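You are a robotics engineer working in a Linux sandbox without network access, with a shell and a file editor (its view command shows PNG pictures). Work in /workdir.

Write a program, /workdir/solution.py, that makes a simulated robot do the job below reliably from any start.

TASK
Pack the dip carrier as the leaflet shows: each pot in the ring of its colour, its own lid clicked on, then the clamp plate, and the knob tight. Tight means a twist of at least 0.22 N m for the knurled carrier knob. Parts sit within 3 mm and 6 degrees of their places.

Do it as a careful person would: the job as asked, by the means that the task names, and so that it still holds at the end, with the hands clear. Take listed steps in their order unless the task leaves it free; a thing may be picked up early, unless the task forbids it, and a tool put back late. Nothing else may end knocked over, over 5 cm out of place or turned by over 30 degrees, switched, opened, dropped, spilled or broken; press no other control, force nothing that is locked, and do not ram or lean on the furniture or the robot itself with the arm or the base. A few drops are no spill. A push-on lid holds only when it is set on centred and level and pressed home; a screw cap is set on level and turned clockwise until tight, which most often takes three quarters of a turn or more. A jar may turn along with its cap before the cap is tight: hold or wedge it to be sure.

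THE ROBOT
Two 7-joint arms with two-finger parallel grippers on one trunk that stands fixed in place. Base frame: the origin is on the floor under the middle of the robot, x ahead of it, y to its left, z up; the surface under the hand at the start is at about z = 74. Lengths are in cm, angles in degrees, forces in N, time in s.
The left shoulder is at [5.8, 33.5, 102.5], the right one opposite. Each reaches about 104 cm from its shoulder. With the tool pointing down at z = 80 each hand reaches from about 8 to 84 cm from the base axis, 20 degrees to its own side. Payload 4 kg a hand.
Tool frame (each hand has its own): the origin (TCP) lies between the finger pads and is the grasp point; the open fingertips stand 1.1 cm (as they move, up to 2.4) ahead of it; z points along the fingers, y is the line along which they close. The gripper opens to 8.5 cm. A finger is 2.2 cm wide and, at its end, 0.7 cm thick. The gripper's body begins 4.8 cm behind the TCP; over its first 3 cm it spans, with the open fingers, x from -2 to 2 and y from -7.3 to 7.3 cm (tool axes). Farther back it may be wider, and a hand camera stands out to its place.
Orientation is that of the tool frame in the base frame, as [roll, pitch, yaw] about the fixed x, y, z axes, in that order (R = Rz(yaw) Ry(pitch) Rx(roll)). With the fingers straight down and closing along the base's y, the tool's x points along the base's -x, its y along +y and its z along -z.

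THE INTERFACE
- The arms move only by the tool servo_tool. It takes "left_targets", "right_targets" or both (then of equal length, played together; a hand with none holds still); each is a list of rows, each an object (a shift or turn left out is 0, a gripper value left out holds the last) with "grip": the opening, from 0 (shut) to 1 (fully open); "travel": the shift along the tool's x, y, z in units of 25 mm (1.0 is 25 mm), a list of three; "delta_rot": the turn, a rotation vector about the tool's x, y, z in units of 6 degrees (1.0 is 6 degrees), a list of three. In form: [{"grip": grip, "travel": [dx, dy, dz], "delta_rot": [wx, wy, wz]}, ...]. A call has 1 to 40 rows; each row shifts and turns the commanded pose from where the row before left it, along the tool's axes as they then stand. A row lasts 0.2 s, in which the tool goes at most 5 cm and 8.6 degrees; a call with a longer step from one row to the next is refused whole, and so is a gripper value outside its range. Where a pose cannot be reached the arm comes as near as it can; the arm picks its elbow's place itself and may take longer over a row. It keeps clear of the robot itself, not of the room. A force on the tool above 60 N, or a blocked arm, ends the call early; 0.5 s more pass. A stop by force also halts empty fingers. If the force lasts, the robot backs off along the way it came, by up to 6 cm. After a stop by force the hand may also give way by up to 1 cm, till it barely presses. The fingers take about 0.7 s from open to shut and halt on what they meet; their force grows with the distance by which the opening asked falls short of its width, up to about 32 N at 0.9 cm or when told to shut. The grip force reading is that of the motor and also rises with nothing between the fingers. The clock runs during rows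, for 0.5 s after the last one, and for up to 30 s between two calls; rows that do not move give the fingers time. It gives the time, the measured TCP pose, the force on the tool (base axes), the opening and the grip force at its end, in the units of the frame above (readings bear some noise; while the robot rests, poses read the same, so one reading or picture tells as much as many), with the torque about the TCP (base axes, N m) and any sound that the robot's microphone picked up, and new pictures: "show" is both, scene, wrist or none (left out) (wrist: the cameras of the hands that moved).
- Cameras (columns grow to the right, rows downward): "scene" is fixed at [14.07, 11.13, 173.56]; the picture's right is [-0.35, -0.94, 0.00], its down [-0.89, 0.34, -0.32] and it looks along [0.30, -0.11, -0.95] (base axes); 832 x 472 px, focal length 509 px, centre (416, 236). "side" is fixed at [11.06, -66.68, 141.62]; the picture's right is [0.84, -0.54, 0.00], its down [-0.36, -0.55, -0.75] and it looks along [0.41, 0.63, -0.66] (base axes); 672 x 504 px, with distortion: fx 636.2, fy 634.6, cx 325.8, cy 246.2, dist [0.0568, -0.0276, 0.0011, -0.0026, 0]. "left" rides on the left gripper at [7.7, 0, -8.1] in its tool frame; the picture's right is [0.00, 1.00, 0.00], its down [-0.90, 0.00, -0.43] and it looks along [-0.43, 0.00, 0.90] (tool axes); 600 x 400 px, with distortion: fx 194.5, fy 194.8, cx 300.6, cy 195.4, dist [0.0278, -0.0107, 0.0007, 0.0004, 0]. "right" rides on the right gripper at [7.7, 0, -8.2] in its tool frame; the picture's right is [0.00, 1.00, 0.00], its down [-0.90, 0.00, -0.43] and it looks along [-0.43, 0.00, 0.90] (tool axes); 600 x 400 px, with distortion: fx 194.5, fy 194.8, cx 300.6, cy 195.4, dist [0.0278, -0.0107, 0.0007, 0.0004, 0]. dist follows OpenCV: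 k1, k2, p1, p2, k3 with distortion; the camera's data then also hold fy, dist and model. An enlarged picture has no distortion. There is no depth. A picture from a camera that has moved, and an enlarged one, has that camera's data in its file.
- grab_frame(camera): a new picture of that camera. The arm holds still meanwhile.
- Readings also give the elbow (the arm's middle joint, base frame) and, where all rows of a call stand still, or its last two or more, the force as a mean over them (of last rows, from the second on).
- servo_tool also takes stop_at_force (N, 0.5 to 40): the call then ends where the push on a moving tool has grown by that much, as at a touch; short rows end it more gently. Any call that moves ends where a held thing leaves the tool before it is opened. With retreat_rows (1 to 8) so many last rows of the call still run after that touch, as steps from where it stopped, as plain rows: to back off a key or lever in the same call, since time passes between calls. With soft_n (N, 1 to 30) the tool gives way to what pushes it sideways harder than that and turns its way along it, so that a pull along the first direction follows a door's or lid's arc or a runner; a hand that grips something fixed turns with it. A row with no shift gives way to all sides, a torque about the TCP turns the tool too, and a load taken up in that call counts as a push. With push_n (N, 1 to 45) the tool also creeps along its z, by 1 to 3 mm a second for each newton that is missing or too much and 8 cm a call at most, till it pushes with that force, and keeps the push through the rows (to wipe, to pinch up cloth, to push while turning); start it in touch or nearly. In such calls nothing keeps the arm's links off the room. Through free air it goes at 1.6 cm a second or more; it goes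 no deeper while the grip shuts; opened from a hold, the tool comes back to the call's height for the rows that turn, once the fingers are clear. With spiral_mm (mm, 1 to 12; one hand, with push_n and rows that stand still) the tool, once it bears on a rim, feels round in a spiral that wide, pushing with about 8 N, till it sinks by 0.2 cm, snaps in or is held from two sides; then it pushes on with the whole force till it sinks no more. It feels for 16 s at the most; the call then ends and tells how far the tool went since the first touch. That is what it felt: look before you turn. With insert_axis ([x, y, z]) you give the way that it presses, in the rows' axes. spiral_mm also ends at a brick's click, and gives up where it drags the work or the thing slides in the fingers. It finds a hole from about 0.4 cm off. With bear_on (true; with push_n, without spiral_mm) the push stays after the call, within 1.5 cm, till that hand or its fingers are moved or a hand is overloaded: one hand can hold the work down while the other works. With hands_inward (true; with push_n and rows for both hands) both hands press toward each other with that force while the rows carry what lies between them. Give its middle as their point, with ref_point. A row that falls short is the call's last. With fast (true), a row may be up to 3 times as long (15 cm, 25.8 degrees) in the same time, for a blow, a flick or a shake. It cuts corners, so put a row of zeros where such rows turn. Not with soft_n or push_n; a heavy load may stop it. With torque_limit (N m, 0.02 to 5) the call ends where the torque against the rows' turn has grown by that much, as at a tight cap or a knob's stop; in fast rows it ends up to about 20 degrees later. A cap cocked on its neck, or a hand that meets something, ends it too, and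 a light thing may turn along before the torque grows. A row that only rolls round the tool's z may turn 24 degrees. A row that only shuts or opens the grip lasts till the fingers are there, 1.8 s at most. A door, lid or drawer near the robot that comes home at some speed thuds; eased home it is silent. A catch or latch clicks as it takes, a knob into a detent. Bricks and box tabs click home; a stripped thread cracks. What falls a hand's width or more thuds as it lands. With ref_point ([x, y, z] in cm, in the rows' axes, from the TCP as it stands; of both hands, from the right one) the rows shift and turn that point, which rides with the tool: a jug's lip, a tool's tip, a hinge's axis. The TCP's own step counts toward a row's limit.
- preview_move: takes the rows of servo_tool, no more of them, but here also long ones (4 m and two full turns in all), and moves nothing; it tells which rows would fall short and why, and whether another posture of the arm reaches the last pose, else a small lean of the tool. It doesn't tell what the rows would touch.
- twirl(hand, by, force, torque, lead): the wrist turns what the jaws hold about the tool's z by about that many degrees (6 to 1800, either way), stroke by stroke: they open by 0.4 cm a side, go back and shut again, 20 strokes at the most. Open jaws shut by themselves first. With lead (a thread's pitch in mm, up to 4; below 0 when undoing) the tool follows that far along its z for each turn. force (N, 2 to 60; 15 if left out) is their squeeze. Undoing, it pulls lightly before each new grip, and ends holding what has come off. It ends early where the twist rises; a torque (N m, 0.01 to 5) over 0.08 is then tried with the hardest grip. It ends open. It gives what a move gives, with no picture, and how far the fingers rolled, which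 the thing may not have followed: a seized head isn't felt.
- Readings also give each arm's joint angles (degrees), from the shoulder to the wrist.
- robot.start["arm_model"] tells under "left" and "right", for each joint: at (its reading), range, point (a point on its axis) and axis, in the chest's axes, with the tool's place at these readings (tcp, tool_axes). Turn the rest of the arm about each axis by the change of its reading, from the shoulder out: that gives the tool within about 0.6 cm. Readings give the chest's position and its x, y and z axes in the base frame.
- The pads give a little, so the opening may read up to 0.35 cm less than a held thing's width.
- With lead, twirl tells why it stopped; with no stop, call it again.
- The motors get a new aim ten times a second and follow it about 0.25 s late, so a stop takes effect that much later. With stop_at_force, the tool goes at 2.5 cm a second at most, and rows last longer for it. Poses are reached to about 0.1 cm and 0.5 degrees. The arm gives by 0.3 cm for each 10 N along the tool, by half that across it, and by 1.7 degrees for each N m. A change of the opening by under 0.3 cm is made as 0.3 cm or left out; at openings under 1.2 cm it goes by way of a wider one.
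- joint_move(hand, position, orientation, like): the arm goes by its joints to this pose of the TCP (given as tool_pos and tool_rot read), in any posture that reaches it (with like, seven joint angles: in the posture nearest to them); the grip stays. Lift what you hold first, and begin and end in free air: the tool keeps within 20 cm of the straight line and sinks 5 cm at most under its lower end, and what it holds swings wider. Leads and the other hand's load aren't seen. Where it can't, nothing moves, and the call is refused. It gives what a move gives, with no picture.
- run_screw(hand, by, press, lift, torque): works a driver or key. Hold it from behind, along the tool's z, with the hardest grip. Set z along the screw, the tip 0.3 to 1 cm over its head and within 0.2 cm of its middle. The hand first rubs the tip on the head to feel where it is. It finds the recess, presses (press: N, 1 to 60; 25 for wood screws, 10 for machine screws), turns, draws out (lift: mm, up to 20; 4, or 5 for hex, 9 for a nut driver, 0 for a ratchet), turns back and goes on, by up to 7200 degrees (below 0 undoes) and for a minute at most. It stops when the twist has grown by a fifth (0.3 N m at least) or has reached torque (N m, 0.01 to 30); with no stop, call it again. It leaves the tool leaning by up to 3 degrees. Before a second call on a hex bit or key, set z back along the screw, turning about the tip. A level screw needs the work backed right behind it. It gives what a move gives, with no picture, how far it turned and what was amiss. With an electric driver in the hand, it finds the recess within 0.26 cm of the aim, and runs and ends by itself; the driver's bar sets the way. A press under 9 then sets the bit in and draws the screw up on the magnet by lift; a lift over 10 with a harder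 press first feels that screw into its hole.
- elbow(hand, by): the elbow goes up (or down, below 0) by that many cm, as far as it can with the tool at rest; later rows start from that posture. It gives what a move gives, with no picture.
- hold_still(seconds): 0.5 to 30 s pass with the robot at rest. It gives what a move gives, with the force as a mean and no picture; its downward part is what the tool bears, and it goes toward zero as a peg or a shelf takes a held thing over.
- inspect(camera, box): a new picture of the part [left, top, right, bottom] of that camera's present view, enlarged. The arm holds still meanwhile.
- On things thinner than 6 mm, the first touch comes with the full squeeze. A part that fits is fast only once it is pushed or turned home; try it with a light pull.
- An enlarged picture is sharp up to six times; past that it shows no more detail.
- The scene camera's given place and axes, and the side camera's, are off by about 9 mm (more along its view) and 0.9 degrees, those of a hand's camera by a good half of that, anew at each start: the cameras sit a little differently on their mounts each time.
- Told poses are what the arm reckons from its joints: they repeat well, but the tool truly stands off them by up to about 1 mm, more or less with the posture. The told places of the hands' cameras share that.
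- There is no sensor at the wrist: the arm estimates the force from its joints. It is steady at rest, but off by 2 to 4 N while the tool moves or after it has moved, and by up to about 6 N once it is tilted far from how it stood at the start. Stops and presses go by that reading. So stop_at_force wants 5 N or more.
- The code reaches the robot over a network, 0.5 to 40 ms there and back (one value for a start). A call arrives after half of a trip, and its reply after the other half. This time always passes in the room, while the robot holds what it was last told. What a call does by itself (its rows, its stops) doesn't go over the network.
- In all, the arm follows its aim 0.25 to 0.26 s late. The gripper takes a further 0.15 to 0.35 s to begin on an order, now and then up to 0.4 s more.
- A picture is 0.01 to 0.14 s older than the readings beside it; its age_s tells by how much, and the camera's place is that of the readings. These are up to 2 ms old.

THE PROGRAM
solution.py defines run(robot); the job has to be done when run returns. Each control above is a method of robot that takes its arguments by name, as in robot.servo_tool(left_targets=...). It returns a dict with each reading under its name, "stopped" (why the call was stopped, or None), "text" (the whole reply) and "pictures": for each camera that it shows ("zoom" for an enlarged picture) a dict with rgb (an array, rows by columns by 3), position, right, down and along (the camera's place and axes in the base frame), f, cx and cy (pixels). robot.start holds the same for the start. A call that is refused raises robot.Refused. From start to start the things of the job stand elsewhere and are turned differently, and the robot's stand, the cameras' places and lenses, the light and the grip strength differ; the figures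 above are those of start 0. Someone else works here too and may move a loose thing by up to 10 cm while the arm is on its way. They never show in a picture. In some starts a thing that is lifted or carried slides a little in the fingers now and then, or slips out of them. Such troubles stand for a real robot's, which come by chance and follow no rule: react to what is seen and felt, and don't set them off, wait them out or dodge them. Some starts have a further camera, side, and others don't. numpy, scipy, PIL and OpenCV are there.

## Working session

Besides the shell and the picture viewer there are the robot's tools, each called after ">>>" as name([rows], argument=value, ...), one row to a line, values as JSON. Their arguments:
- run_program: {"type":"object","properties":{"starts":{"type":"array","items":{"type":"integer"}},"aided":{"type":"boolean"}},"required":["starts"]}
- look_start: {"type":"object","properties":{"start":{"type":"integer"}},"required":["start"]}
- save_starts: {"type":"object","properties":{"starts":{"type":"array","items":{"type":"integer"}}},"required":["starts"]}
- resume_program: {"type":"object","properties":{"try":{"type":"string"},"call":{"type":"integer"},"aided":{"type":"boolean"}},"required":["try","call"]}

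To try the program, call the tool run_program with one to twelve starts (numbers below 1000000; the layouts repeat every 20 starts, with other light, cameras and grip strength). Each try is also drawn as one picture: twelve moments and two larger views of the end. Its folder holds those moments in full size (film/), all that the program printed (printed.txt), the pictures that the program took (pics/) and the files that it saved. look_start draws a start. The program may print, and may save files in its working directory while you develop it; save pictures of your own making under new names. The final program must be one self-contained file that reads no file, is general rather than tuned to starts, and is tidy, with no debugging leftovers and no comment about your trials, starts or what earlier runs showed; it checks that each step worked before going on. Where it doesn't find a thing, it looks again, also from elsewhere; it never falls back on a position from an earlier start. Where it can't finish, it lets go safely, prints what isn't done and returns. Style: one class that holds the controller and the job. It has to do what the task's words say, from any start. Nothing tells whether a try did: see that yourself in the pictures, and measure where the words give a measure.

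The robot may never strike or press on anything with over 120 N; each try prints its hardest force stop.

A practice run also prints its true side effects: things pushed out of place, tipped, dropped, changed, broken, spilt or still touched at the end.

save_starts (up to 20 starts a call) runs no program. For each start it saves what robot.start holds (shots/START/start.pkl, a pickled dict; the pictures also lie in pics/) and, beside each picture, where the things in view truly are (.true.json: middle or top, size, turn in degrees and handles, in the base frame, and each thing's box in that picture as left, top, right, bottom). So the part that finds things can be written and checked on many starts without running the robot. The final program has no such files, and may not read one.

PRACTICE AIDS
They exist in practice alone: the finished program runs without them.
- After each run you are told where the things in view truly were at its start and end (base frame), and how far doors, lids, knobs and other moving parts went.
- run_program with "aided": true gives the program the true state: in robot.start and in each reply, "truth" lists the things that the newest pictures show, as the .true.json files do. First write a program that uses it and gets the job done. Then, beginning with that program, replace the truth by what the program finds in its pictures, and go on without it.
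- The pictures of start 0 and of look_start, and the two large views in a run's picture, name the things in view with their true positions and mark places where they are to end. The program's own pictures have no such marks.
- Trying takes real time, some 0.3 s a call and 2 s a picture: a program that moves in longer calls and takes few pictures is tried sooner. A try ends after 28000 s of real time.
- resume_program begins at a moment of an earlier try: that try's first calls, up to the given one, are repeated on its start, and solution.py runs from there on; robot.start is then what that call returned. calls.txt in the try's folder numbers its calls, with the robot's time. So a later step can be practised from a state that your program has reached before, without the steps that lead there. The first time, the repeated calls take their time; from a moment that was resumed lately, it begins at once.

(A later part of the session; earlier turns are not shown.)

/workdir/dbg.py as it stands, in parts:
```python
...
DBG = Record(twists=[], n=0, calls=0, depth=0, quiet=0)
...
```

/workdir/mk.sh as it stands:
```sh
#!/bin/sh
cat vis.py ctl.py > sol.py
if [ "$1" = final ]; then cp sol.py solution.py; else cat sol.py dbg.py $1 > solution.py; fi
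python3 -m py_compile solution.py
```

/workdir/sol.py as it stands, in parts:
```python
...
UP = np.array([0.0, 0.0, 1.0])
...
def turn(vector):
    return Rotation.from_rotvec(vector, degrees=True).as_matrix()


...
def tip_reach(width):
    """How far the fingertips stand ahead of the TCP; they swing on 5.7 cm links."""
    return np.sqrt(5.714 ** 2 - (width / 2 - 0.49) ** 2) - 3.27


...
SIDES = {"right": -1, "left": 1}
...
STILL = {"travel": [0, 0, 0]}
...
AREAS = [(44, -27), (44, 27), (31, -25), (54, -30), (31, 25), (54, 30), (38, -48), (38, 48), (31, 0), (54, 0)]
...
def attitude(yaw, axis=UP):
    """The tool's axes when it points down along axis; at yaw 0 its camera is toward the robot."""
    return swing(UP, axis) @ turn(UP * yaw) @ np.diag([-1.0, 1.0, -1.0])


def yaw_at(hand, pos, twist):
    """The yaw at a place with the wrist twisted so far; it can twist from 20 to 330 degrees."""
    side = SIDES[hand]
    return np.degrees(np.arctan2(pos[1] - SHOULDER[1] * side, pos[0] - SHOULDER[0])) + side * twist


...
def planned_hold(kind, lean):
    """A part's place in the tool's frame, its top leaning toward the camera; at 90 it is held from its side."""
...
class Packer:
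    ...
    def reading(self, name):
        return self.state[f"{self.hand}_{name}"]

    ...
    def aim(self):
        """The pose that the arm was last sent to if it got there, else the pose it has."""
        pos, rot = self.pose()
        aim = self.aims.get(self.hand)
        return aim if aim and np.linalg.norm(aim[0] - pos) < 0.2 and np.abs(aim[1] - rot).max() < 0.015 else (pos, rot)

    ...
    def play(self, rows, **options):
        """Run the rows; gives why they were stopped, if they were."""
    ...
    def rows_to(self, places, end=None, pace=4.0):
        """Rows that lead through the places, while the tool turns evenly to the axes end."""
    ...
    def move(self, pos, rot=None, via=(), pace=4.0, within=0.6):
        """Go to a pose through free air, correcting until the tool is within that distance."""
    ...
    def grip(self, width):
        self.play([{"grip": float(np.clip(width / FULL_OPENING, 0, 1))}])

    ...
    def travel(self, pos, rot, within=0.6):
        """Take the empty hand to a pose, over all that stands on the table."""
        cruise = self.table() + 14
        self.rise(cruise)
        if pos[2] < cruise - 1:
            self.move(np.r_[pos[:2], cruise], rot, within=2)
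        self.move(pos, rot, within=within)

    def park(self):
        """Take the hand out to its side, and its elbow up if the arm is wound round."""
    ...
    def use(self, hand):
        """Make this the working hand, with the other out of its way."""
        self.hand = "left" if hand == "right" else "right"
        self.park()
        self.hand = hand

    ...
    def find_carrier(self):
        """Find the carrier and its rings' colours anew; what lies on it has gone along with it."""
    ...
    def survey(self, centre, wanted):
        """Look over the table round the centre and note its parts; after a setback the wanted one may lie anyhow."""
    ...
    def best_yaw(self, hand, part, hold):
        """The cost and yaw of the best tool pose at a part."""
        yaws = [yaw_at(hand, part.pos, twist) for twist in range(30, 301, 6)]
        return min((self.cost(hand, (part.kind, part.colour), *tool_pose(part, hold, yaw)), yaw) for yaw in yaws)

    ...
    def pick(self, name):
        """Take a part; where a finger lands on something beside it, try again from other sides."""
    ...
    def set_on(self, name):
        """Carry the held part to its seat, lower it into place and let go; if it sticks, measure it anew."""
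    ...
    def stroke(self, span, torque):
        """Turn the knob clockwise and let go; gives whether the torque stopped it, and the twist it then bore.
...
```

>>> resume_program(try="023_start217", call=374, aided=true)

```text
start 217: the program ran to its end; ended at 756 s after 29 calls; force stops 0; side effects: dip knob is still touched; picture: runs/030_start217/film.png
truly, at the start (base frame, cm): slate dip carrier middle [47.8, -4.0, 78.5], turned -90.0 degrees; red dip pot middle [31.7, -23.4, 76.5], turned -27.0 degrees; yellow dip pot middle [44.4, 14.0, 76.8], turned -125.0 degrees; green dip pot middle [36.2, 13.9, 76.8], turned 89.0 degrees; blue dip pot middle [48.5, -34.8, 76.8], turned 36.0 degrees; white dip pot middle [36.3, 22.9, 76.8], turned 89.0 degrees; clamp plate middle [56.8, -24.5, 75.6], turned 88.0 degrees; red dip lid middle [54.2, 13.6, 75.3], turned 89.0 degrees; yellow dip lid middle [45.2, -22.6, 75.3], turned 88.0 degrees; green dip lid middle [54.3, 22.6, 75.3], turned 89.0 degrees; blue dip lid middle [46.4, 24.3, 75.3], turned 58.0 degrees; white dip lid middle [52.2, -42.6, 75.3], turned -5.0 degrees; knurled carrier knob middle [38.6, -39.5, 76.0], turned -73.0 degrees; dip pot board middle [47.3, 20.7, 74.4], turned -91.0 degrees; dip lid board middle [47.8, -29.7, 74.4], turned -92.0 degrees
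truly, at the end (base frame, cm): slate dip carrier middle [47.8, -4.0, 78.5], turned -90.0 degrees; red dip pot middle [41.1, -4.1, 77.6], turned -51.0 degrees; yellow dip pot middle [45.8, -10.4, 77.6], turned -146.0 degrees; green dip pot middle [53.3, -8.1, 77.6], turned 68.0 degrees; white dip pot middle [45.8, 2.5, 77.6], turned 77.0 degrees; clamp plate middle [47.9, -4.0, 80.8], turned 113.0 degrees; red dip lid middle [41.1, -4.1, 79.4], turned 65.0 degrees; yellow dip lid middle [45.8, -10.4, 79.3], turned 103.0 degrees; green dip lid middle [53.3, -8.1, 79.4], turned 79.0 degrees; blue dip lid middle [53.4, -0.1, 79.3], turned 35.0 degrees; white dip lid middle [45.8, 2.5, 79.3], turned 17.0 degrees; knurled carrier knob middle [47.8, -4.0, 82.9], turned 26.0 degrees; dip pot board middle [47.3, 20.7, 74.4], turned -91.0 degrees; dip lid board middle [47.8, -29.7, 74.4], turned -92.0 degrees; dip carrier leaflet middle [78.0, -8.2, 87.3], turned -96.0 degrees
.7 [79.9, 81.6] 0 lids [(79.4, 78.8, 79.9), (79.4, 78.8, 79.9), (79.4, 78.8, 79.9), (79.4, 78.8, 79.9), (79.4, 78.8, 79.9)] 
-20 knob -43.0 82.8 [81.6, 84.1] plate 80.7 [79.9, 81.6] 0 lids [(79.4, 78.8, 79.9), (79.4, 78.8, 79.9), (79.4, 78.8, 79.9), (79.4, 78.8, 79.9), (79.4, 78.8, 79.9)] 
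-20 knob -61.0 82.8 [81.6, 84.1] plate 80.7 [79.9, 81.6] 0 lids [(79.4, 78.8, 79.9), (79.4, 78.8, 79.9), (79.4, 78.8, 79.9), (79.4, 78.8, 79.9), (79.3, 78.8, 79.9)] 
-20 knob -78.0 82.8 [81.6, 84.1] plate 80.7 [79.9, 81.6] 0 lids [(79.4, 78.8, 79.9), (79.4, 78.8, 79.9), (79.4, 78.8, 79.9), (79.3, 78.8, 79.9), (79.3, 78.8, 79.9)] 
-20 knob -97.0 82.8 [81.6, 84.1] plate 80.7 [79.9, 81.6] 0 lids [(79.3, 78.8, 79.9), (79.4, 78.8, 79.9), (79.3, 78.8, 79.9), (79.3, 78.8, 79.9), (79.3, 78.8, 79.9)] 
-20 knob -109.0 82.8 [81.6, 84.1] plate 80.7 [79.9, 81.6] 0 lids [(79.3, 78.8, 79.9), (79.4, 78.8, 79.9), (79.4, 78.8, 79.9), (79.3, 78.8, 79.9), (79.3, 78.8, 79.9)] 
-20 knob -110.0 82.8 [81.6, 84.1] plate 80.7 [79.9, 81.6] 0 lids [(79.3, 78.8, 79.9), (79.4, 78.8, 79.9), (79.4, 78.8, 79.9), (79.3, 78.8, 79.9), (79.3, 78.8, 79.9)] 
-20 knob -117.0 82.8 [81.6, 84.1] plate 80.7 [79.9, 81.6] 0 lids [(79.3, 78.8, 79.9), (79.4, 78.8, 79.9), (79.3, 78.8, 79.9), (79.3, 78.8, 79.9), (79.3, 78.8, 79.9)] 
+22 knob -106.0 82.8 [81.6, 84.1] plate 80.7 [79.9, 81.6] 0 lids [(79.3, 78.8, 79.9), (79.4, 78.8, 79.9), (79.4, 78.8, 79.9), (79.3, 78.8, 79.9), (79.3, 78.8, 79.9)] 
+22 knob -84.0 82.8 [81.6, 84.1] plate 80.7 [79.9, 81.6] 0 lids [(79.3, 78.8, 79.9), (79.4, 78.8, 79.9), (79.4, 78.8, 79.9), (79.3, 78.8, 79.9), (79.3, 78.8, 79.9)] 
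+22 knob -62.0 82.8 [81.6, 84.1] plate 80.7 [79.9, 81.6] 0 lids [(79.3, 78.8, 79.9), (79.4, 78.8, 79.9), (79.4, 78.8, 79.9), (79.3, 78.8, 79.9), (79.3, 78.8, 79.9)] 
+22 knob -40.0 82.8 [81.6, 84.1] plate 80.7 [79.9, 81.6] 0 lids [(79.3, 78.8, 79.9), (79.4, 78.8, 79.9), (79.4, 78.8, 79.9), (79.3, 78.8, 79.9), (79.3, 78.8, 79.9)] 
+22 knob -18.0 82.8 [81.6, 84.1] plate 80.7 [79.9, 81.6] 0 lids [(79.3, 78.8, 79.9), (79.4, 78.8, 79.9), (79.4, 78.8, 79.9), (79.3, 78.8, 79.9), (79.3, 78.8, 79.9)] 
+22 knob 4.0 82.9 [81.6, 84.1] plate 80.8 [79.9, 81.6] 0 lids [(79.3, 78.8, 79.9), (79.4, 78.8, 79.9), (79.4, 78.8, 79.9), (79.3, 78.8, 79.9), (79.3, 78.8, 79.9)] 
+22 knob 26.0 82.9 [81.6, 84.1] plate 80.8 [79.9, 81.6] 0 lids [(79.3, 78.8, 79.9), (79.4, 78.8, 79.9), (79.4, 78.8, 79.9), (79.3, 78.8, 79.9), (79.3, 78.8, 79.9)] 
twists pops 0 0 calls 14 pics 0 sim 755.7 real 75
```

```bash
cd /workdir; cat > k5.py <<'E'
def MAIN(p):
    def truth(cam='scene'):
        return {t['name']:t for t in p.robot.r.grab_frame(camera=cam)['truth']}
    T=truth(); k=T['knurled carrier knob']
    p.hand='right'
    pos=np.array(k['centre'])+UP*(1.25+tip_reach(3.4)-1.7)
    mid=yaw_at('right',pos,175)
    p.travel(pos+UP*5,attitude(mid-60)); p.grip(4.6); p.move(pos,pace=1.0,within=.15)
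    def rot(d): p.play(p.rows_to([pos], turn(UP*d)@p.aim()[1])+[STILL]*2)
    for d in [6,6,6,6,10,10,10,15,15,20,20,-20,-20,-15,-15,-10,-10,-10,-10,-10,-10,-10,-10]:
        p.grip(0); rot(d); m=p.reading('moment')[2]; p.grip(4.6); m-=p.reading('moment')[2]
        T=truth('right'); k=T['knurled carrier knob']
        print(d,'%.2f'%m,k['yaw'],k['centre'][2],T['clamp plate']['centre'][2],T['clamp plate']['tilt'],''.join(str(t['centre'][2])[-1] for n,t in sorted(T.items()) if n.endswith('dip lid')),p.sounds); p.sounds=''
    p.park()
E
./mk.sh k5.py
```

```text
(no output)
```

>>> resume_program(try="026_start302", call=415, aided=true)

```text
start 302: the program ran to its end; ended at 866 s after 98 calls; force stops 0; side effects: none; picture: runs/031_start302/film.png
truly, at the start (base frame, cm): slate dip carrier middle [51.7, 1.4, 78.5], turned -91.0 degrees; red dip pot middle [38.9, -18.3, 76.8], turned -91.0 degrees; yellow dip pot middle [48.9, 16.7, 76.8], turned -104.0 degrees; green dip pot middle [41.8, 19.0, 76.8], turned 90.0 degrees; blue dip pot middle [48.4, -25.0, 76.8], turned -89.0 degrees; white dip pot middle [42.2, 31.5, 76.8], turned -133.0 degrees; clamp plate middle [61.6, -18.3, 75.6], turned 92.0 degrees; red dip lid middle [62.2, 17.1, 75.3], turned -73.0 degrees; yellow dip lid middle [49.9, -17.2, 75.3], turned 92.0 degrees; green dip lid middle [59.8, 30.1, 75.3], turned 69.0 degrees; blue dip lid middle [51.0, 31.4, 75.3], turned -158.0 degrees; white dip lid middle [49.6, -35.0, 75.3], turned -16.0 degrees; knurled carrier knob middle [35.0, -28.7, 75.2], turned 167.0 degrees; dip lid board middle [53.0, -24.1, 74.4], turned -88.0 degrees; dip pot board middle [52.8, 26.0, 74.4], turned -90.0 degrees
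truly, at the end (base frame, cm): slate dip carrier middle [51.7, 1.4, 78.5], turned -91.0 degrees; red dip pot middle [45.0, 1.5, 77.6], turned -74.0 degrees; yellow dip pot middle [49.5, -5.0, 77.6], turned -100.0 degrees; blue dip pot middle [57.4, 5.2, 77.6], turned -105.0 degrees; white dip pot middle [49.8, 8.0, 77.6], turned -101.0 degrees; clamp plate middle [51.6, 1.4, 80.7], turned 113.0 degrees; red dip lid middle [45.0, 1.5, 79.4], turned -139.0 degrees; yellow dip lid middle [49.4, -4.9, 79.4], turned 106.0 degrees; green dip lid middle [57.2, -2.8, 79.4], turned 20.0 degrees; blue dip lid middle [57.4, 5.2, 79.4], turned 173.0 degrees; white dip lid middle [49.9, 8.0, 79.4], turned -7.0 degrees; knurled carrier knob middle [51.7, 1.4, 82.8], turned -166.0 degrees; dip pot board middle [52.8, 26.0, 74.4], turned -90.0 degrees; dip lid board middle [53.0, -24.1, 74.4], turned -88.0 degrees
6 -0.05 -160.0 82.8 80.8 0 44444 
6 -0.11 -154.0 82.8 80.8 0 44444 
6 -0.02 -148.0 82.9 80.8 0 44444 
6 -0.14 -142.0 82.9 80.8 0 44444 
10 -0.05 -132.0 82.9 80.8 0 44444 
10 -0.02 -122.0 82.9 80.8 0 44444 
10 0.01 -112.0 82.9 80.8 0 44444 
15 0.03 -97.0 82.9 80.8 0 44444 
15 0.03 -82.0 82.9 80.8 0 44444 
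20 0.04 -62.0 82.9 80.8 0 44444 
20 0.03 -42.0 82.9 80.8 0 44444 
-20 -0.04 -62.0 82.9 80.8 0 44444 
-20 -0.03 -82.0 82.9 80.8 0 44444 
-15 0.02 -97.0 82.9 80.8 0 44444 
-15 0.08 -112.0 82.9 80.8 0 44444 
-10 -0.01 -122.0 82.9 80.8 0 44444 
-10 0.25 -132.0 82.9 80.8 0 44444 
-10 0.07 -142.0 82.9 80.8 0 44444 
-10 0.14 -152.0 82.9 80.8 0 44444 
-10 -0.21 -162.0 82.8 80.7 0 44444 
-10 0.26 -166.0 82.8 80.7 0 44444 
-10 0.53 -166.0 82.8 80.7 0 44444 
-10 0.34 -166.0 82.8 80.7 0 44444 
twists pops 0 0 calls 74 pics 0 sim 866.1 real 195
```

```bash
cd /workdir; cat > k6.py <<'E'
def MAIN(p):
    name=('knob',None)
    for p.hand in SIDES: p.park()
    p.use('right'); p.find_carrier(); p.survey(AREAS[0],name)
    p.plan=lambda n:(lambda h:('right',h,p.best_yaw('right',p.loose[n],h)[1]))(planned_hold('knob',0))
    p.pick(name); p.set_on(name)
    def rep(*a):
        k={t['name']:t for t in p.robot.r.grab_frame(camera='right')['truth']}['knurled carrier knob']
        print(*a,k['yaw'],k['centre'][2],p.sounds); p.sounds=''
    rep('set')
    for i in range(9): r=p.stroke(216,2.0)
    rep('9 strokes')
    for i in range(10): r=p.stroke(30,2.0); rep('%.2f'%r[1])
    for i in range(8): r=p.stroke(24,2.0); rep('%.2f'%r[1])
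    for i in range(3): r=p.stroke(216,.32); rep('L',r[0],'%.2f'%r[1])
    p.park()
E
./mk.sh k6.py
```

```text
(no output)
```

>>> run_program(starts=[302], aided=true)

```text
start 302: the program ran to its end; ended at 377 s after 220 calls; force stops 0; side effects: none; picture: runs/032_start302/film.png
truly, at the start (base frame, cm): slate dip carrier middle [51.7, 1.4, 78.5], turned -91.0 degrees; red dip pot middle [38.9, -18.3, 76.8], turned -91.0 degrees; yellow dip pot middle [48.9, 16.7, 76.8], turned -104.0 degrees; green dip pot middle [41.8, 19.0, 76.8], turned 90.0 degrees; blue dip pot middle [48.4, -25.0, 76.8], turned -89.0 degrees; white dip pot middle [42.2, 31.5, 76.8], turned -133.0 degrees; clamp plate middle [61.6, -18.3, 75.6], turned 92.0 degrees; red dip lid middle [62.2, 17.1, 75.3], turned -73.0 degrees; yellow dip lid middle [49.9, -17.2, 75.3], turned 92.0 degrees; green dip lid middle [59.8, 30.1, 75.3], turned 69.0 degrees; blue dip lid middle [51.0, 31.4, 75.3], turned -158.0 degrees; white dip lid middle [49.6, -35.0, 75.3], turned -16.0 degrees; knurled carrier knob middle [35.0, -28.7, 75.2], turned 167.0 degrees; dip lid board middle [53.0, -24.1, 74.4], turned -88.0 degrees; dip pot board middle [52.8, 26.0, 74.4], turned -90.0 degrees
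truly, at the end (base frame, cm): slate dip carrier middle [51.6, 1.3, 78.5], turned -92.0 degrees; red dip pot middle [38.9, -18.3, 76.8], turned -91.0 degrees; yellow dip pot middle [48.9, 16.7, 76.8], turned -104.0 degrees; green dip pot middle [41.8, 19.0, 76.8], turned 90.0 degrees; blue dip pot middle [48.4, -25.0, 76.8], turned -89.0 degrees; white dip pot middle [42.2, 31.5, 76.8], turned -133.0 degrees; clamp plate middle [61.6, -18.3, 75.6], turned 92.0 degrees; red dip lid middle [62.2, 17.1, 75.3], turned -73.0 degrees; yellow dip lid middle [49.9, -17.2, 75.3], turned 92.0 degrees; green dip lid middle [59.8, 30.1, 75.3], turned 69.0 degrees; blue dip lid middle [51.0, 31.4, 75.3], turned -158.0 degrees; white dip lid middle [49.6, -35.0, 75.3], turned -16.0 degrees; knurled carrier knob middle [51.6, 1.3, 82.8], turned -160.0 degrees; dip pot board middle [52.8, 26.0, 74.4], turned -90.0 degrees; dip lid board middle [53.0, -24.1, 74.4], turned -88.0 degrees
set -159.0 83.6 
9 strokes 54.0 82.9 
0.29 24.0 82.9 
0.04 -6.0 82.9 
-0.07 -36.0 82.9 
-0.07 -66.0 82.9 
0.13 -96.0 82.9 
0.03 -126.0 82.9 
0.25 -156.0 82.8 
0.35 -160.0 82.8 
0.33 -160.0 82.8 
0.39 -160.0 82.8 
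0.75 -160.0 82.8 
0.54 -160.0 82.8 
0.54 -160.0 82.8 
0.45 -160.0 82.8 
0.36 -160.0 82.8 
0.59 -160.0 82.8 
0.56 -160.0 82.8 
0.49 -160.0 82.8 
L True 0.21 -160.0 82.8 
L True 0.32 -160.0 82.8 
L True 0.27 -160.0 82.8 
twists L2 L0 L17 L-2 L11 L0 L-16 L-2 L-8 29 4 -6 -6 13 3 25 35 33 39 75 54 54 45 36 59 56 49 LS20 LS32 LS27 pops 0 0 calls 197 pics 12 sim 377.4 real 567
```

```bash
cd /workdir; cat > k6.py <<'E'
def MAIN(p):
    name=('knob',None)
    for p.hand in SIDES: p.park()
    p.use('right'); p.find_carrier(); p.survey(AREAS[0],name)
    p.plan=lambda n:(lambda h:('right',h,p.best_yaw('right',p.loose[n],h)[1]))(planned_hold('knob',0))
    p.pick(name); p.set_on(name)
    out=[]
    def rep(a):
        k={t['name']:t for t in p.robot.r.grab_frame(camera='right')['truth']}['knurled carrier knob']
        out.append('%s:%d/%s%s'%(a,k['yaw'],k['centre'][2],p.sounds)); p.sounds=''
    rep('set')
    for i in range(9): r=p.stroke(216,2.0)
    rep('9L')
    p.stroke(150,2.0); rep('150')
    for i in range(14): r=p.stroke(24,2.0); rep('%d'%(100*r[1]))
    for i in range(2): r=p.stroke(216,.32); rep('L%d'%r[0])
    p.park(); print(*out); DBG.twists=[]
E
./mk.sh k6.py; sed -n '/pack (.knob/,/> tighten/p' runs/023_start217/log.txt | grep "#" | sed -n '6,30p' | cut -c1-125
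```

```text
    #307 servo r n3   t 505.0 [38.64, -39.52, 80.11] [179.9, -0.1, 85.9] F [-0.7, -0.5, 1.6] Mz 0.05 w 4.61 J [-24, 30, -17, 
    #308 servo r n9 {'stop_at_force': 7}  t 507.4 [38.62, -39.5, 77.9] [179.9, -0.1, 85.9] F [-0.1, 0.1, 2.0] Mz -0.09 w 4.61
    #309 servo r n1  g0.00 t 509.2 [38.62, -39.51, 77.92] [179.9, -0.1, 85.9] F [-0.1, 0.1, 2.2] Mz -0.09 w 3.37 J [-22, 33, 
    #310 servo r n12   t 512.1 [38.72, -39.47, 87.46] [179.9, -0.1, 85.9] F [0.2, 0.0, 0.6] Mz -0.05 w 3.37 J [-30, 20, -23, 
    #311 servo r n21   t 516.9 [47.69, -3.93, 87.46] [179.8, -0.2, 137.5] F [-1.4, -0.4, 1.6] Mz -0.2 w 3.37 J [14, 41, -34, 
    #313 servo r n4   t 518.3 [47.77, -3.86, 86.61] [179.8, -0.2, 137.5] F [-0.9, -0.3, 3.9] Mz 0.04 w 3.37 J [15, 42, -34, 8
    #314 servo r n3   t 519.4 [47.9, -4.01, 86.53] [-179.6, 0.3, 137.0] F [-2.5, -3.6, 1.7] Mz 0.02 w 3.37 J [15, 42, -34, 87
    #315 servo r n3   t 520.6 [47.81, -3.92, 86.64] [179.8, -0.2, 137.5] F [-0.2, -1.3, 1.9] Mz -0.14 w 3.37 J [15, 42, -34, 
    #316 servo r n10 {'stop_at_force': 7}  t 523.1 [47.9, -3.88, 85.96] [179.7, -0.1, 137.5] F [-1.3, 1.0, 1.7] Mz -0.06 w 3.
    #317 servo r n3   t 524.2 [47.77, -3.94, 86.21] [-179.6, -0.2, 137.0] F [-0.7, -0.2, 1.2] Mz -0.09 w 3.37 J [15, 43, -34,
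    #318 servo r n3   t 525.3 [47.91, -3.94, 86.42] [179.9, 0.3, 137.5] F [0.8, -0.7, 1.4] Mz -0.17 w 3.37 J [15, 42, -34, 88
    #319 servo r n3   t 526.4 [47.75, -3.94, 86.32] [179.9, -0.2, 137.0] F [-0.8, -0.2, 0.7] Mz -0.08 w 3.37 J [15, 42, -34, 
    #320 servo r n3   t 527.6 [47.91, -3.94, 86.41] [179.9, -0.2, 137.0] F [-2.2, -0.4, -0.1] Mz 0.03 w 3.37 J [15, 42, -34, 
    #321 servo r n9 {'stop_at_force': 7}  t 530.0 [47.8, -3.97, 85.47] [179.9, -0.2, 137.0] F [-0.2, -0.8, 3.4] Mz 0.19 w 3.3
    #322 servo r n1  g0.54 t 531.1 [47.8, -3.97, 85.46] [179.9, -0.2, 137.0] F [-0.5, -1.0, 3.1] Mz 0.19 w 4.64 J [15, 43, -3
    #560 servo r n4   t 1025.9 [46.4, -4.62, 92.03] [-179.8, 0.0, 25.2] F [0.0, -1.5, 2.3] Mz -0.09 w 8.48 J [32, 32, -4, 88,
```

>>> run_program(starts=[217,206,203], aided=true)

```text
start 217: the program ran to its end; ended at 358 s after 199 calls; force stops 0; side effects: none; picture: runs/033_start217/film.png
truly, at the start (base frame, cm): slate dip carrier middle [47.8, -4.0, 78.5], turned -90.0 degrees; red dip pot middle [31.7, -23.4, 76.5], turned -27.0 degrees; yellow dip pot middle [44.4, 14.0, 76.8], turned -125.0 degrees; green dip pot middle [36.2, 13.9, 76.8], turned 89.0 degrees; blue dip pot middle [48.5, -34.8, 76.8], turned 36.0 degrees; white dip pot middle [36.3, 22.9, 76.8], turned 89.0 degrees; clamp plate middle [56.8, -24.5, 75.6], turned 88.0 degrees; red dip lid middle [54.2, 13.6, 75.3], turned 89.0 degrees; yellow dip lid middle [45.2, -22.6, 75.3], turned 88.0 degrees; green dip lid middle [54.3, 22.6, 75.3], turned 89.0 degrees; blue dip lid middle [46.4, 24.3, 75.3], turned 58.0 degrees; white dip lid middle [52.2, -42.6, 75.3], turned -5.0 degrees; knurled carrier knob middle [38.6, -39.5, 76.0], turned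 -73.0 degrees; dip pot board middle [47.3, 20.7, 74.4], turned -91.0 degrees; dip lid board middle [47.8, -29.7, 74.4], turned -92.0 degrees
truly, at the end (base frame, cm): slate dip carrier middle [47.7, -4.1, 78.5], turned -89.0 degrees; red dip pot middle [31.7, -23.4, 76.5], turned -27.0 degrees; yellow dip pot middle [44.4, 14.0, 76.8], turned -125.0 degrees; green dip pot middle [36.2, 13.9, 76.8], turned 89.0 degrees; blue dip pot middle [48.5, -34.8, 76.8], turned 36.0 degrees; white dip pot middle [36.3, 22.9, 76.8], turned 89.0 degrees; clamp plate middle [56.8, -24.5, 75.6], turned 88.0 degrees; red dip lid middle [54.2, 13.6, 75.3], turned 89.0 degrees; yellow dip lid middle [45.2, -22.6, 75.3], turned 88.0 degrees; green dip lid middle [54.3, 22.6, 75.3], turned 89.0 degrees; blue dip lid middle [46.4, 24.3, 75.3], turned 58.0 degrees; white dip lid middle [52.2, -42.6, 75.3], turned -5.0 degrees; knurled carrier knob middle [47.7, -4.1, 82.8], turned -27.0 degrees; dip lid board middle [47.8, -29.7, 74.4], turned -92.0 degrees; dip pot board middle [47.3, 20.7, 74.4], turned -91.0 degrees
set:-28/83.6 9L:-170/82.9 150:40/82.9 1:16/82.9 11:-8/82.9 24:-27/82.8 21:-27/82.8 21:-27/82.8 18:-27/82.8 11:-27/82.8 15:-27/82.8 23:-27/82.8 25:-27/82.8 20:-27/82.8 28:-27/82.8 38:-27/82.8 19:-27/82.8 L1:-27/82.8 L1:-27/82.8
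twists pops 0 0 calls 180 pics 12 sim 357.6 real 443

start 206: the program ran to its end; ended at 348 s after 195 calls; force stops 0; side effects: none; picture: runs/033_start206/film.png
truly, at the start (base frame, cm): slate dip carrier middle [45.9, -3.6, 78.5], turned -92.0 degrees; red dip pot middle [31.7, -20.0, 76.5], turned -78.0 degrees; yellow dip pot middle [45.6, 15.5, 76.8], turned 93.0 degrees; green dip pot middle [36.6, 15.1, 76.8], turned 93.0 degrees; blue dip pot middle [51.3, -33.0, 76.8], turned -178.0 degrees; white dip pot middle [36.2, 24.1, 76.8], turned 93.0 degrees; clamp plate middle [56.6, -23.5, 75.6], turned 90.0 degrees; red dip lid middle [54.6, 15.9, 75.3], turned 93.0 degrees; yellow dip lid middle [61.5, -34.3, 75.3], turned -89.0 degrees; green dip lid middle [54.2, 24.9, 75.3], turned 93.0 degrees; blue dip lid middle [43.2, 23.6, 75.3], turned -160.0 degrees; white dip lid middle [43.6, -34.7, 75.3], turned -86.0 degrees; knurled carrier knob middle [56.8, -40.4, 76.0], turned -1.0 degrees; dip lid board middle [47.8, -29.0, 74.4], turned -90.0 degrees; dip pot board middle [47.3, 22.6, 74.4], turned -87.0 degrees; dip carrier leaflet middle [76.8, 1.4, 87.3], turned -85.0 degrees
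truly, at the end (base frame, cm): slate dip carrier middle [45.8, -3.7, 78.5], turned -93.0 degrees; red dip pot middle [31.7, -20.0, 76.5], turned -78.0 degrees; yellow dip pot middle [45.6, 15.5, 76.8], turned 93.0 degrees; green dip pot middle [36.6, 15.1, 76.8], turned 93.0 degrees; blue dip pot middle [51.3, -33.0, 76.8], turned -178.0 degrees; white dip pot middle [36.2, 24.1, 76.8], turned 93.0 degrees; clamp plate middle [56.6, -23.5, 75.6], turned 90.0 degrees; red dip lid middle [54.6, 15.9, 75.3], turned 93.0 degrees; yellow dip lid middle [61.5, -34.3, 75.3], turned -89.0 degrees; green dip lid middle [54.2, 24.9, 75.3], turned 93.0 degrees; blue dip lid middle [43.2, 23.6, 75.3], turned -160.0 degrees; white dip lid middle [43.6, -34.7, 75.3], turned -86.0 degrees; knurled carrier knob middle [45.8, -3.7, 82.8], turned 42.0 degrees; dip lid board middle [47.8, -29.0, 74.4], turned -90.0 degrees; dip pot board middle [47.3, 22.6, 74.4], turned -87.0 degrees
set:43/83.6 9L:-103/82.9 150:106/82.9 4:82/82.9 12:59/82.8 31:44/82.8 14:43/82.8 22:43/82.8 13:42/82.8 1:42/82.8 12:42/82.8 24:42/82.8 13:42/82.8 10:42/82.8 13:42/82.8 12:42/82.8 10:42/82.8 L1:42/82.8 L1:42/82.8
twists pops 0 0 calls 176 pics 12 sim 347.6 real 414

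start 203: the program ran to its end; ended at 379 s after 213 calls; force stops 0; side effects: none; picture: runs/033_start203/film.png
truly, at the start (base frame, cm): slate dip carrier middle [42.8, 1.0, 78.5], turned -90.0 degrees; red dip pot middle [28.9, -13.3, 76.8], turned 11.0 degrees; yellow dip pot middle [42.7, 15.4, 76.8], turned 85.0 degrees; green dip pot middle [31.8, 19.0, 76.8], turned 90.0 degrees; blue dip pot middle [32.8, -35.1, 76.8], turned 125.0 degrees; white dip pot middle [31.8, 26.1, 76.8], turned -61.0 degrees; clamp plate middle [51.6, -18.5, 75.6], turned 90.0 degrees; red dip lid middle [52.3, 18.3, 75.3], turned 57.0 degrees; yellow dip lid middle [40.0, -17.0, 75.3], turned 90.0 degrees; green dip lid middle [49.8, 28.0, 75.3], turned 90.0 degrees; blue dip lid middle [40.8, 28.0, 75.3], turned 90.0 degrees; white dip lid middle [24.0, -21.4, 74.5], turned -176.0 degrees; knurled carrier knob middle [53.1, -27.4, 76.0], turned 175.0 degrees; dip lid board middle [42.8, -24.0, 74.4], turned -90.0 degrees; dip pot board middle [42.8, 26.0, 74.4], turned -90.0 degrees; dip carrier leaflet middle [71.3, -2.8, 87.3], turned -85.0 degrees
truly, at the end (base frame, cm): slate dip carrier middle [42.7, 1.0, 78.5], turned -91.0 degrees; red dip pot middle [28.9, -13.3, 76.8], turned 11.0 degrees; yellow dip pot middle [42.7, 15.4, 76.8], turned 85.0 degrees; green dip pot middle [31.8, 19.0, 76.8], turned 90.0 degrees; blue dip pot middle [32.8, -35.1, 76.8], turned 125.0 degrees; white dip pot middle [31.8, 26.1, 76.8], turned -61.0 degrees; clamp plate middle [51.6, -18.5, 75.6], turned 90.0 degrees; red dip lid middle [52.3, 18.3, 75.3], turned 57.0 degrees; yellow dip lid middle [40.0, -17.0, 75.3], turned 90.0 degrees; green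 dip lid middle [49.8, 28.0, 75.3], turned 90.0 degrees; blue dip lid middle [40.8, 28.0, 75.3], turned 90.0 degrees; white dip lid middle [24.0, -21.4, 74.5], turned -176.0 degrees; knurled carrier knob middle [42.7, 1.0, 82.8], turned -143.0 degrees; dip pot board middle [42.8, 26.0, 74.4], turned -90.0 degrees; dip lid board middle [42.8, -24.0, 74.4], turned -90.0 degrees; tea towel middle [71.7, 51.9, 76.2], its own corners [[73.0, 65.5, 74.1], [65.9, 51.3, 74.1], [79.4, 40.5, 74.1], [73.9, 48.9, 79.4]], 19% lying open
set:-141/83.6 9L:72/82.9 150:-77/82.9 -1:-101/82.9 12:-124/82.8 25:-141/82.8 24:-141/82.8 30:-141/82.8 17:-141/82.8 28:-141/82.8 23:-141/82.8 28:-141/82.8 23:-142/82.8 30:-142/82.8 23:-142/82.8 34:-143/82.8 29:-143/82.8 L1:-143/82.8 L1:-143/82.8
twists pops 0 0 calls 194 pics 18 sim 379.2 real 461
```

```bash
cd /workdir && ls && cat mk.sh && wc -l vis.py ctl.py final_v1.py && ls runs
```

```text
__pycache__
all.txt
c1.py
c2.py
c3.py
c4.py
c5.py
c6.py
cal.pkl
cal0.pkl
col.pkl
ctl.py
ctl_v1.py
ctl_v2.py
ctl_v3.py
ctl_v4.py
dbg.py
ds.py
e1.py
e10.py
e11.py
e2.py
e3.py
e4.py
e5.py
e6.py
e7.py
e8.py
e9.py
ed.py
f1.py
f2.py
final_v1.py
fit0.py
k1.py
k2.py
k3.py
k4.py
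k5.py
k6.py
lg.sh
lib.py
mk.sh
mont.py
p1.py
p2.py
p3.py
p4.py
p5.py
p6.py
p7.py
pics
pv.py
r1.py
r2.py
res.pkl
runs
sc.py
sc2.py
shots
sol.py
solution.py
start0
t1.py
t10.py
t11.py
t12.py
t13.py
t14.py
t15.py
t2.py
t3.py
t4.py
t5.py
t6.py
t7.py
t8.py
t9.py
v
vis.py
vis_v1.py
vis_v2.py
vis_v3.py
vis_v4.py
x0.pkl
x1.pkl
#!/bin/sh
cat vis.py ctl.py > sol.py
if [ "$1" = final ]; then cp sol.py solution.py; else cat sol.py dbg.py $1 > solution.py; fi
python3 -m py_compile solution.py
   530 vis.py
   703 ctl.py
  1233 final_v1.py
  2466 total
002_start0
003_start0
004_start0
005_start0
006_start0
007_start1
007_start13
007_start14
007_start17
007_start7
007_start9
008_start0
009_start0
010_start0
011_start0
012_start0
013_start0
014_start0
015_start1
015_start2
015_start3
015_start4
015_start5
015_start6
016_start12
016_start14
016_start17
016_start3
016_start6
016_start8
016_start9
017_start10
017_start11
017_start12
017_start13
017_start14
017_start15
017_start16
017_start18
017_start19
017_start7
017_start8
017_start9
018_start13
018_start14
019_start120
019_start121
019_start122
019_start123
019_start124
019_start125
019_start126
019_start137
019_start14
019_start17
019_start3
019_start6
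020_start0
020_start10
020_start5
021_start0
021_start10
021_start12
022_start15
022_start2
022_start5
022_start9
023_start201
023_start203
023_start205
023_start206
023_start208
023_start210
023_start211
023_start214
023_start217
023_start219
024_start217
025_start217
026_start300
026_start302
026_start304
026_start307
026_start309
026_start312
026_start313
026_start315
026_start316
026_start318
027_start70001
027_start70003
027_start70005
027_start70006
027_start70008
027_start70010
027_start70011
027_start70014
027_start70017
027_start70019
028_start70006
029_start302
030_start217
031_start302
032_start302
033_start203
033_start206
033_start217
```

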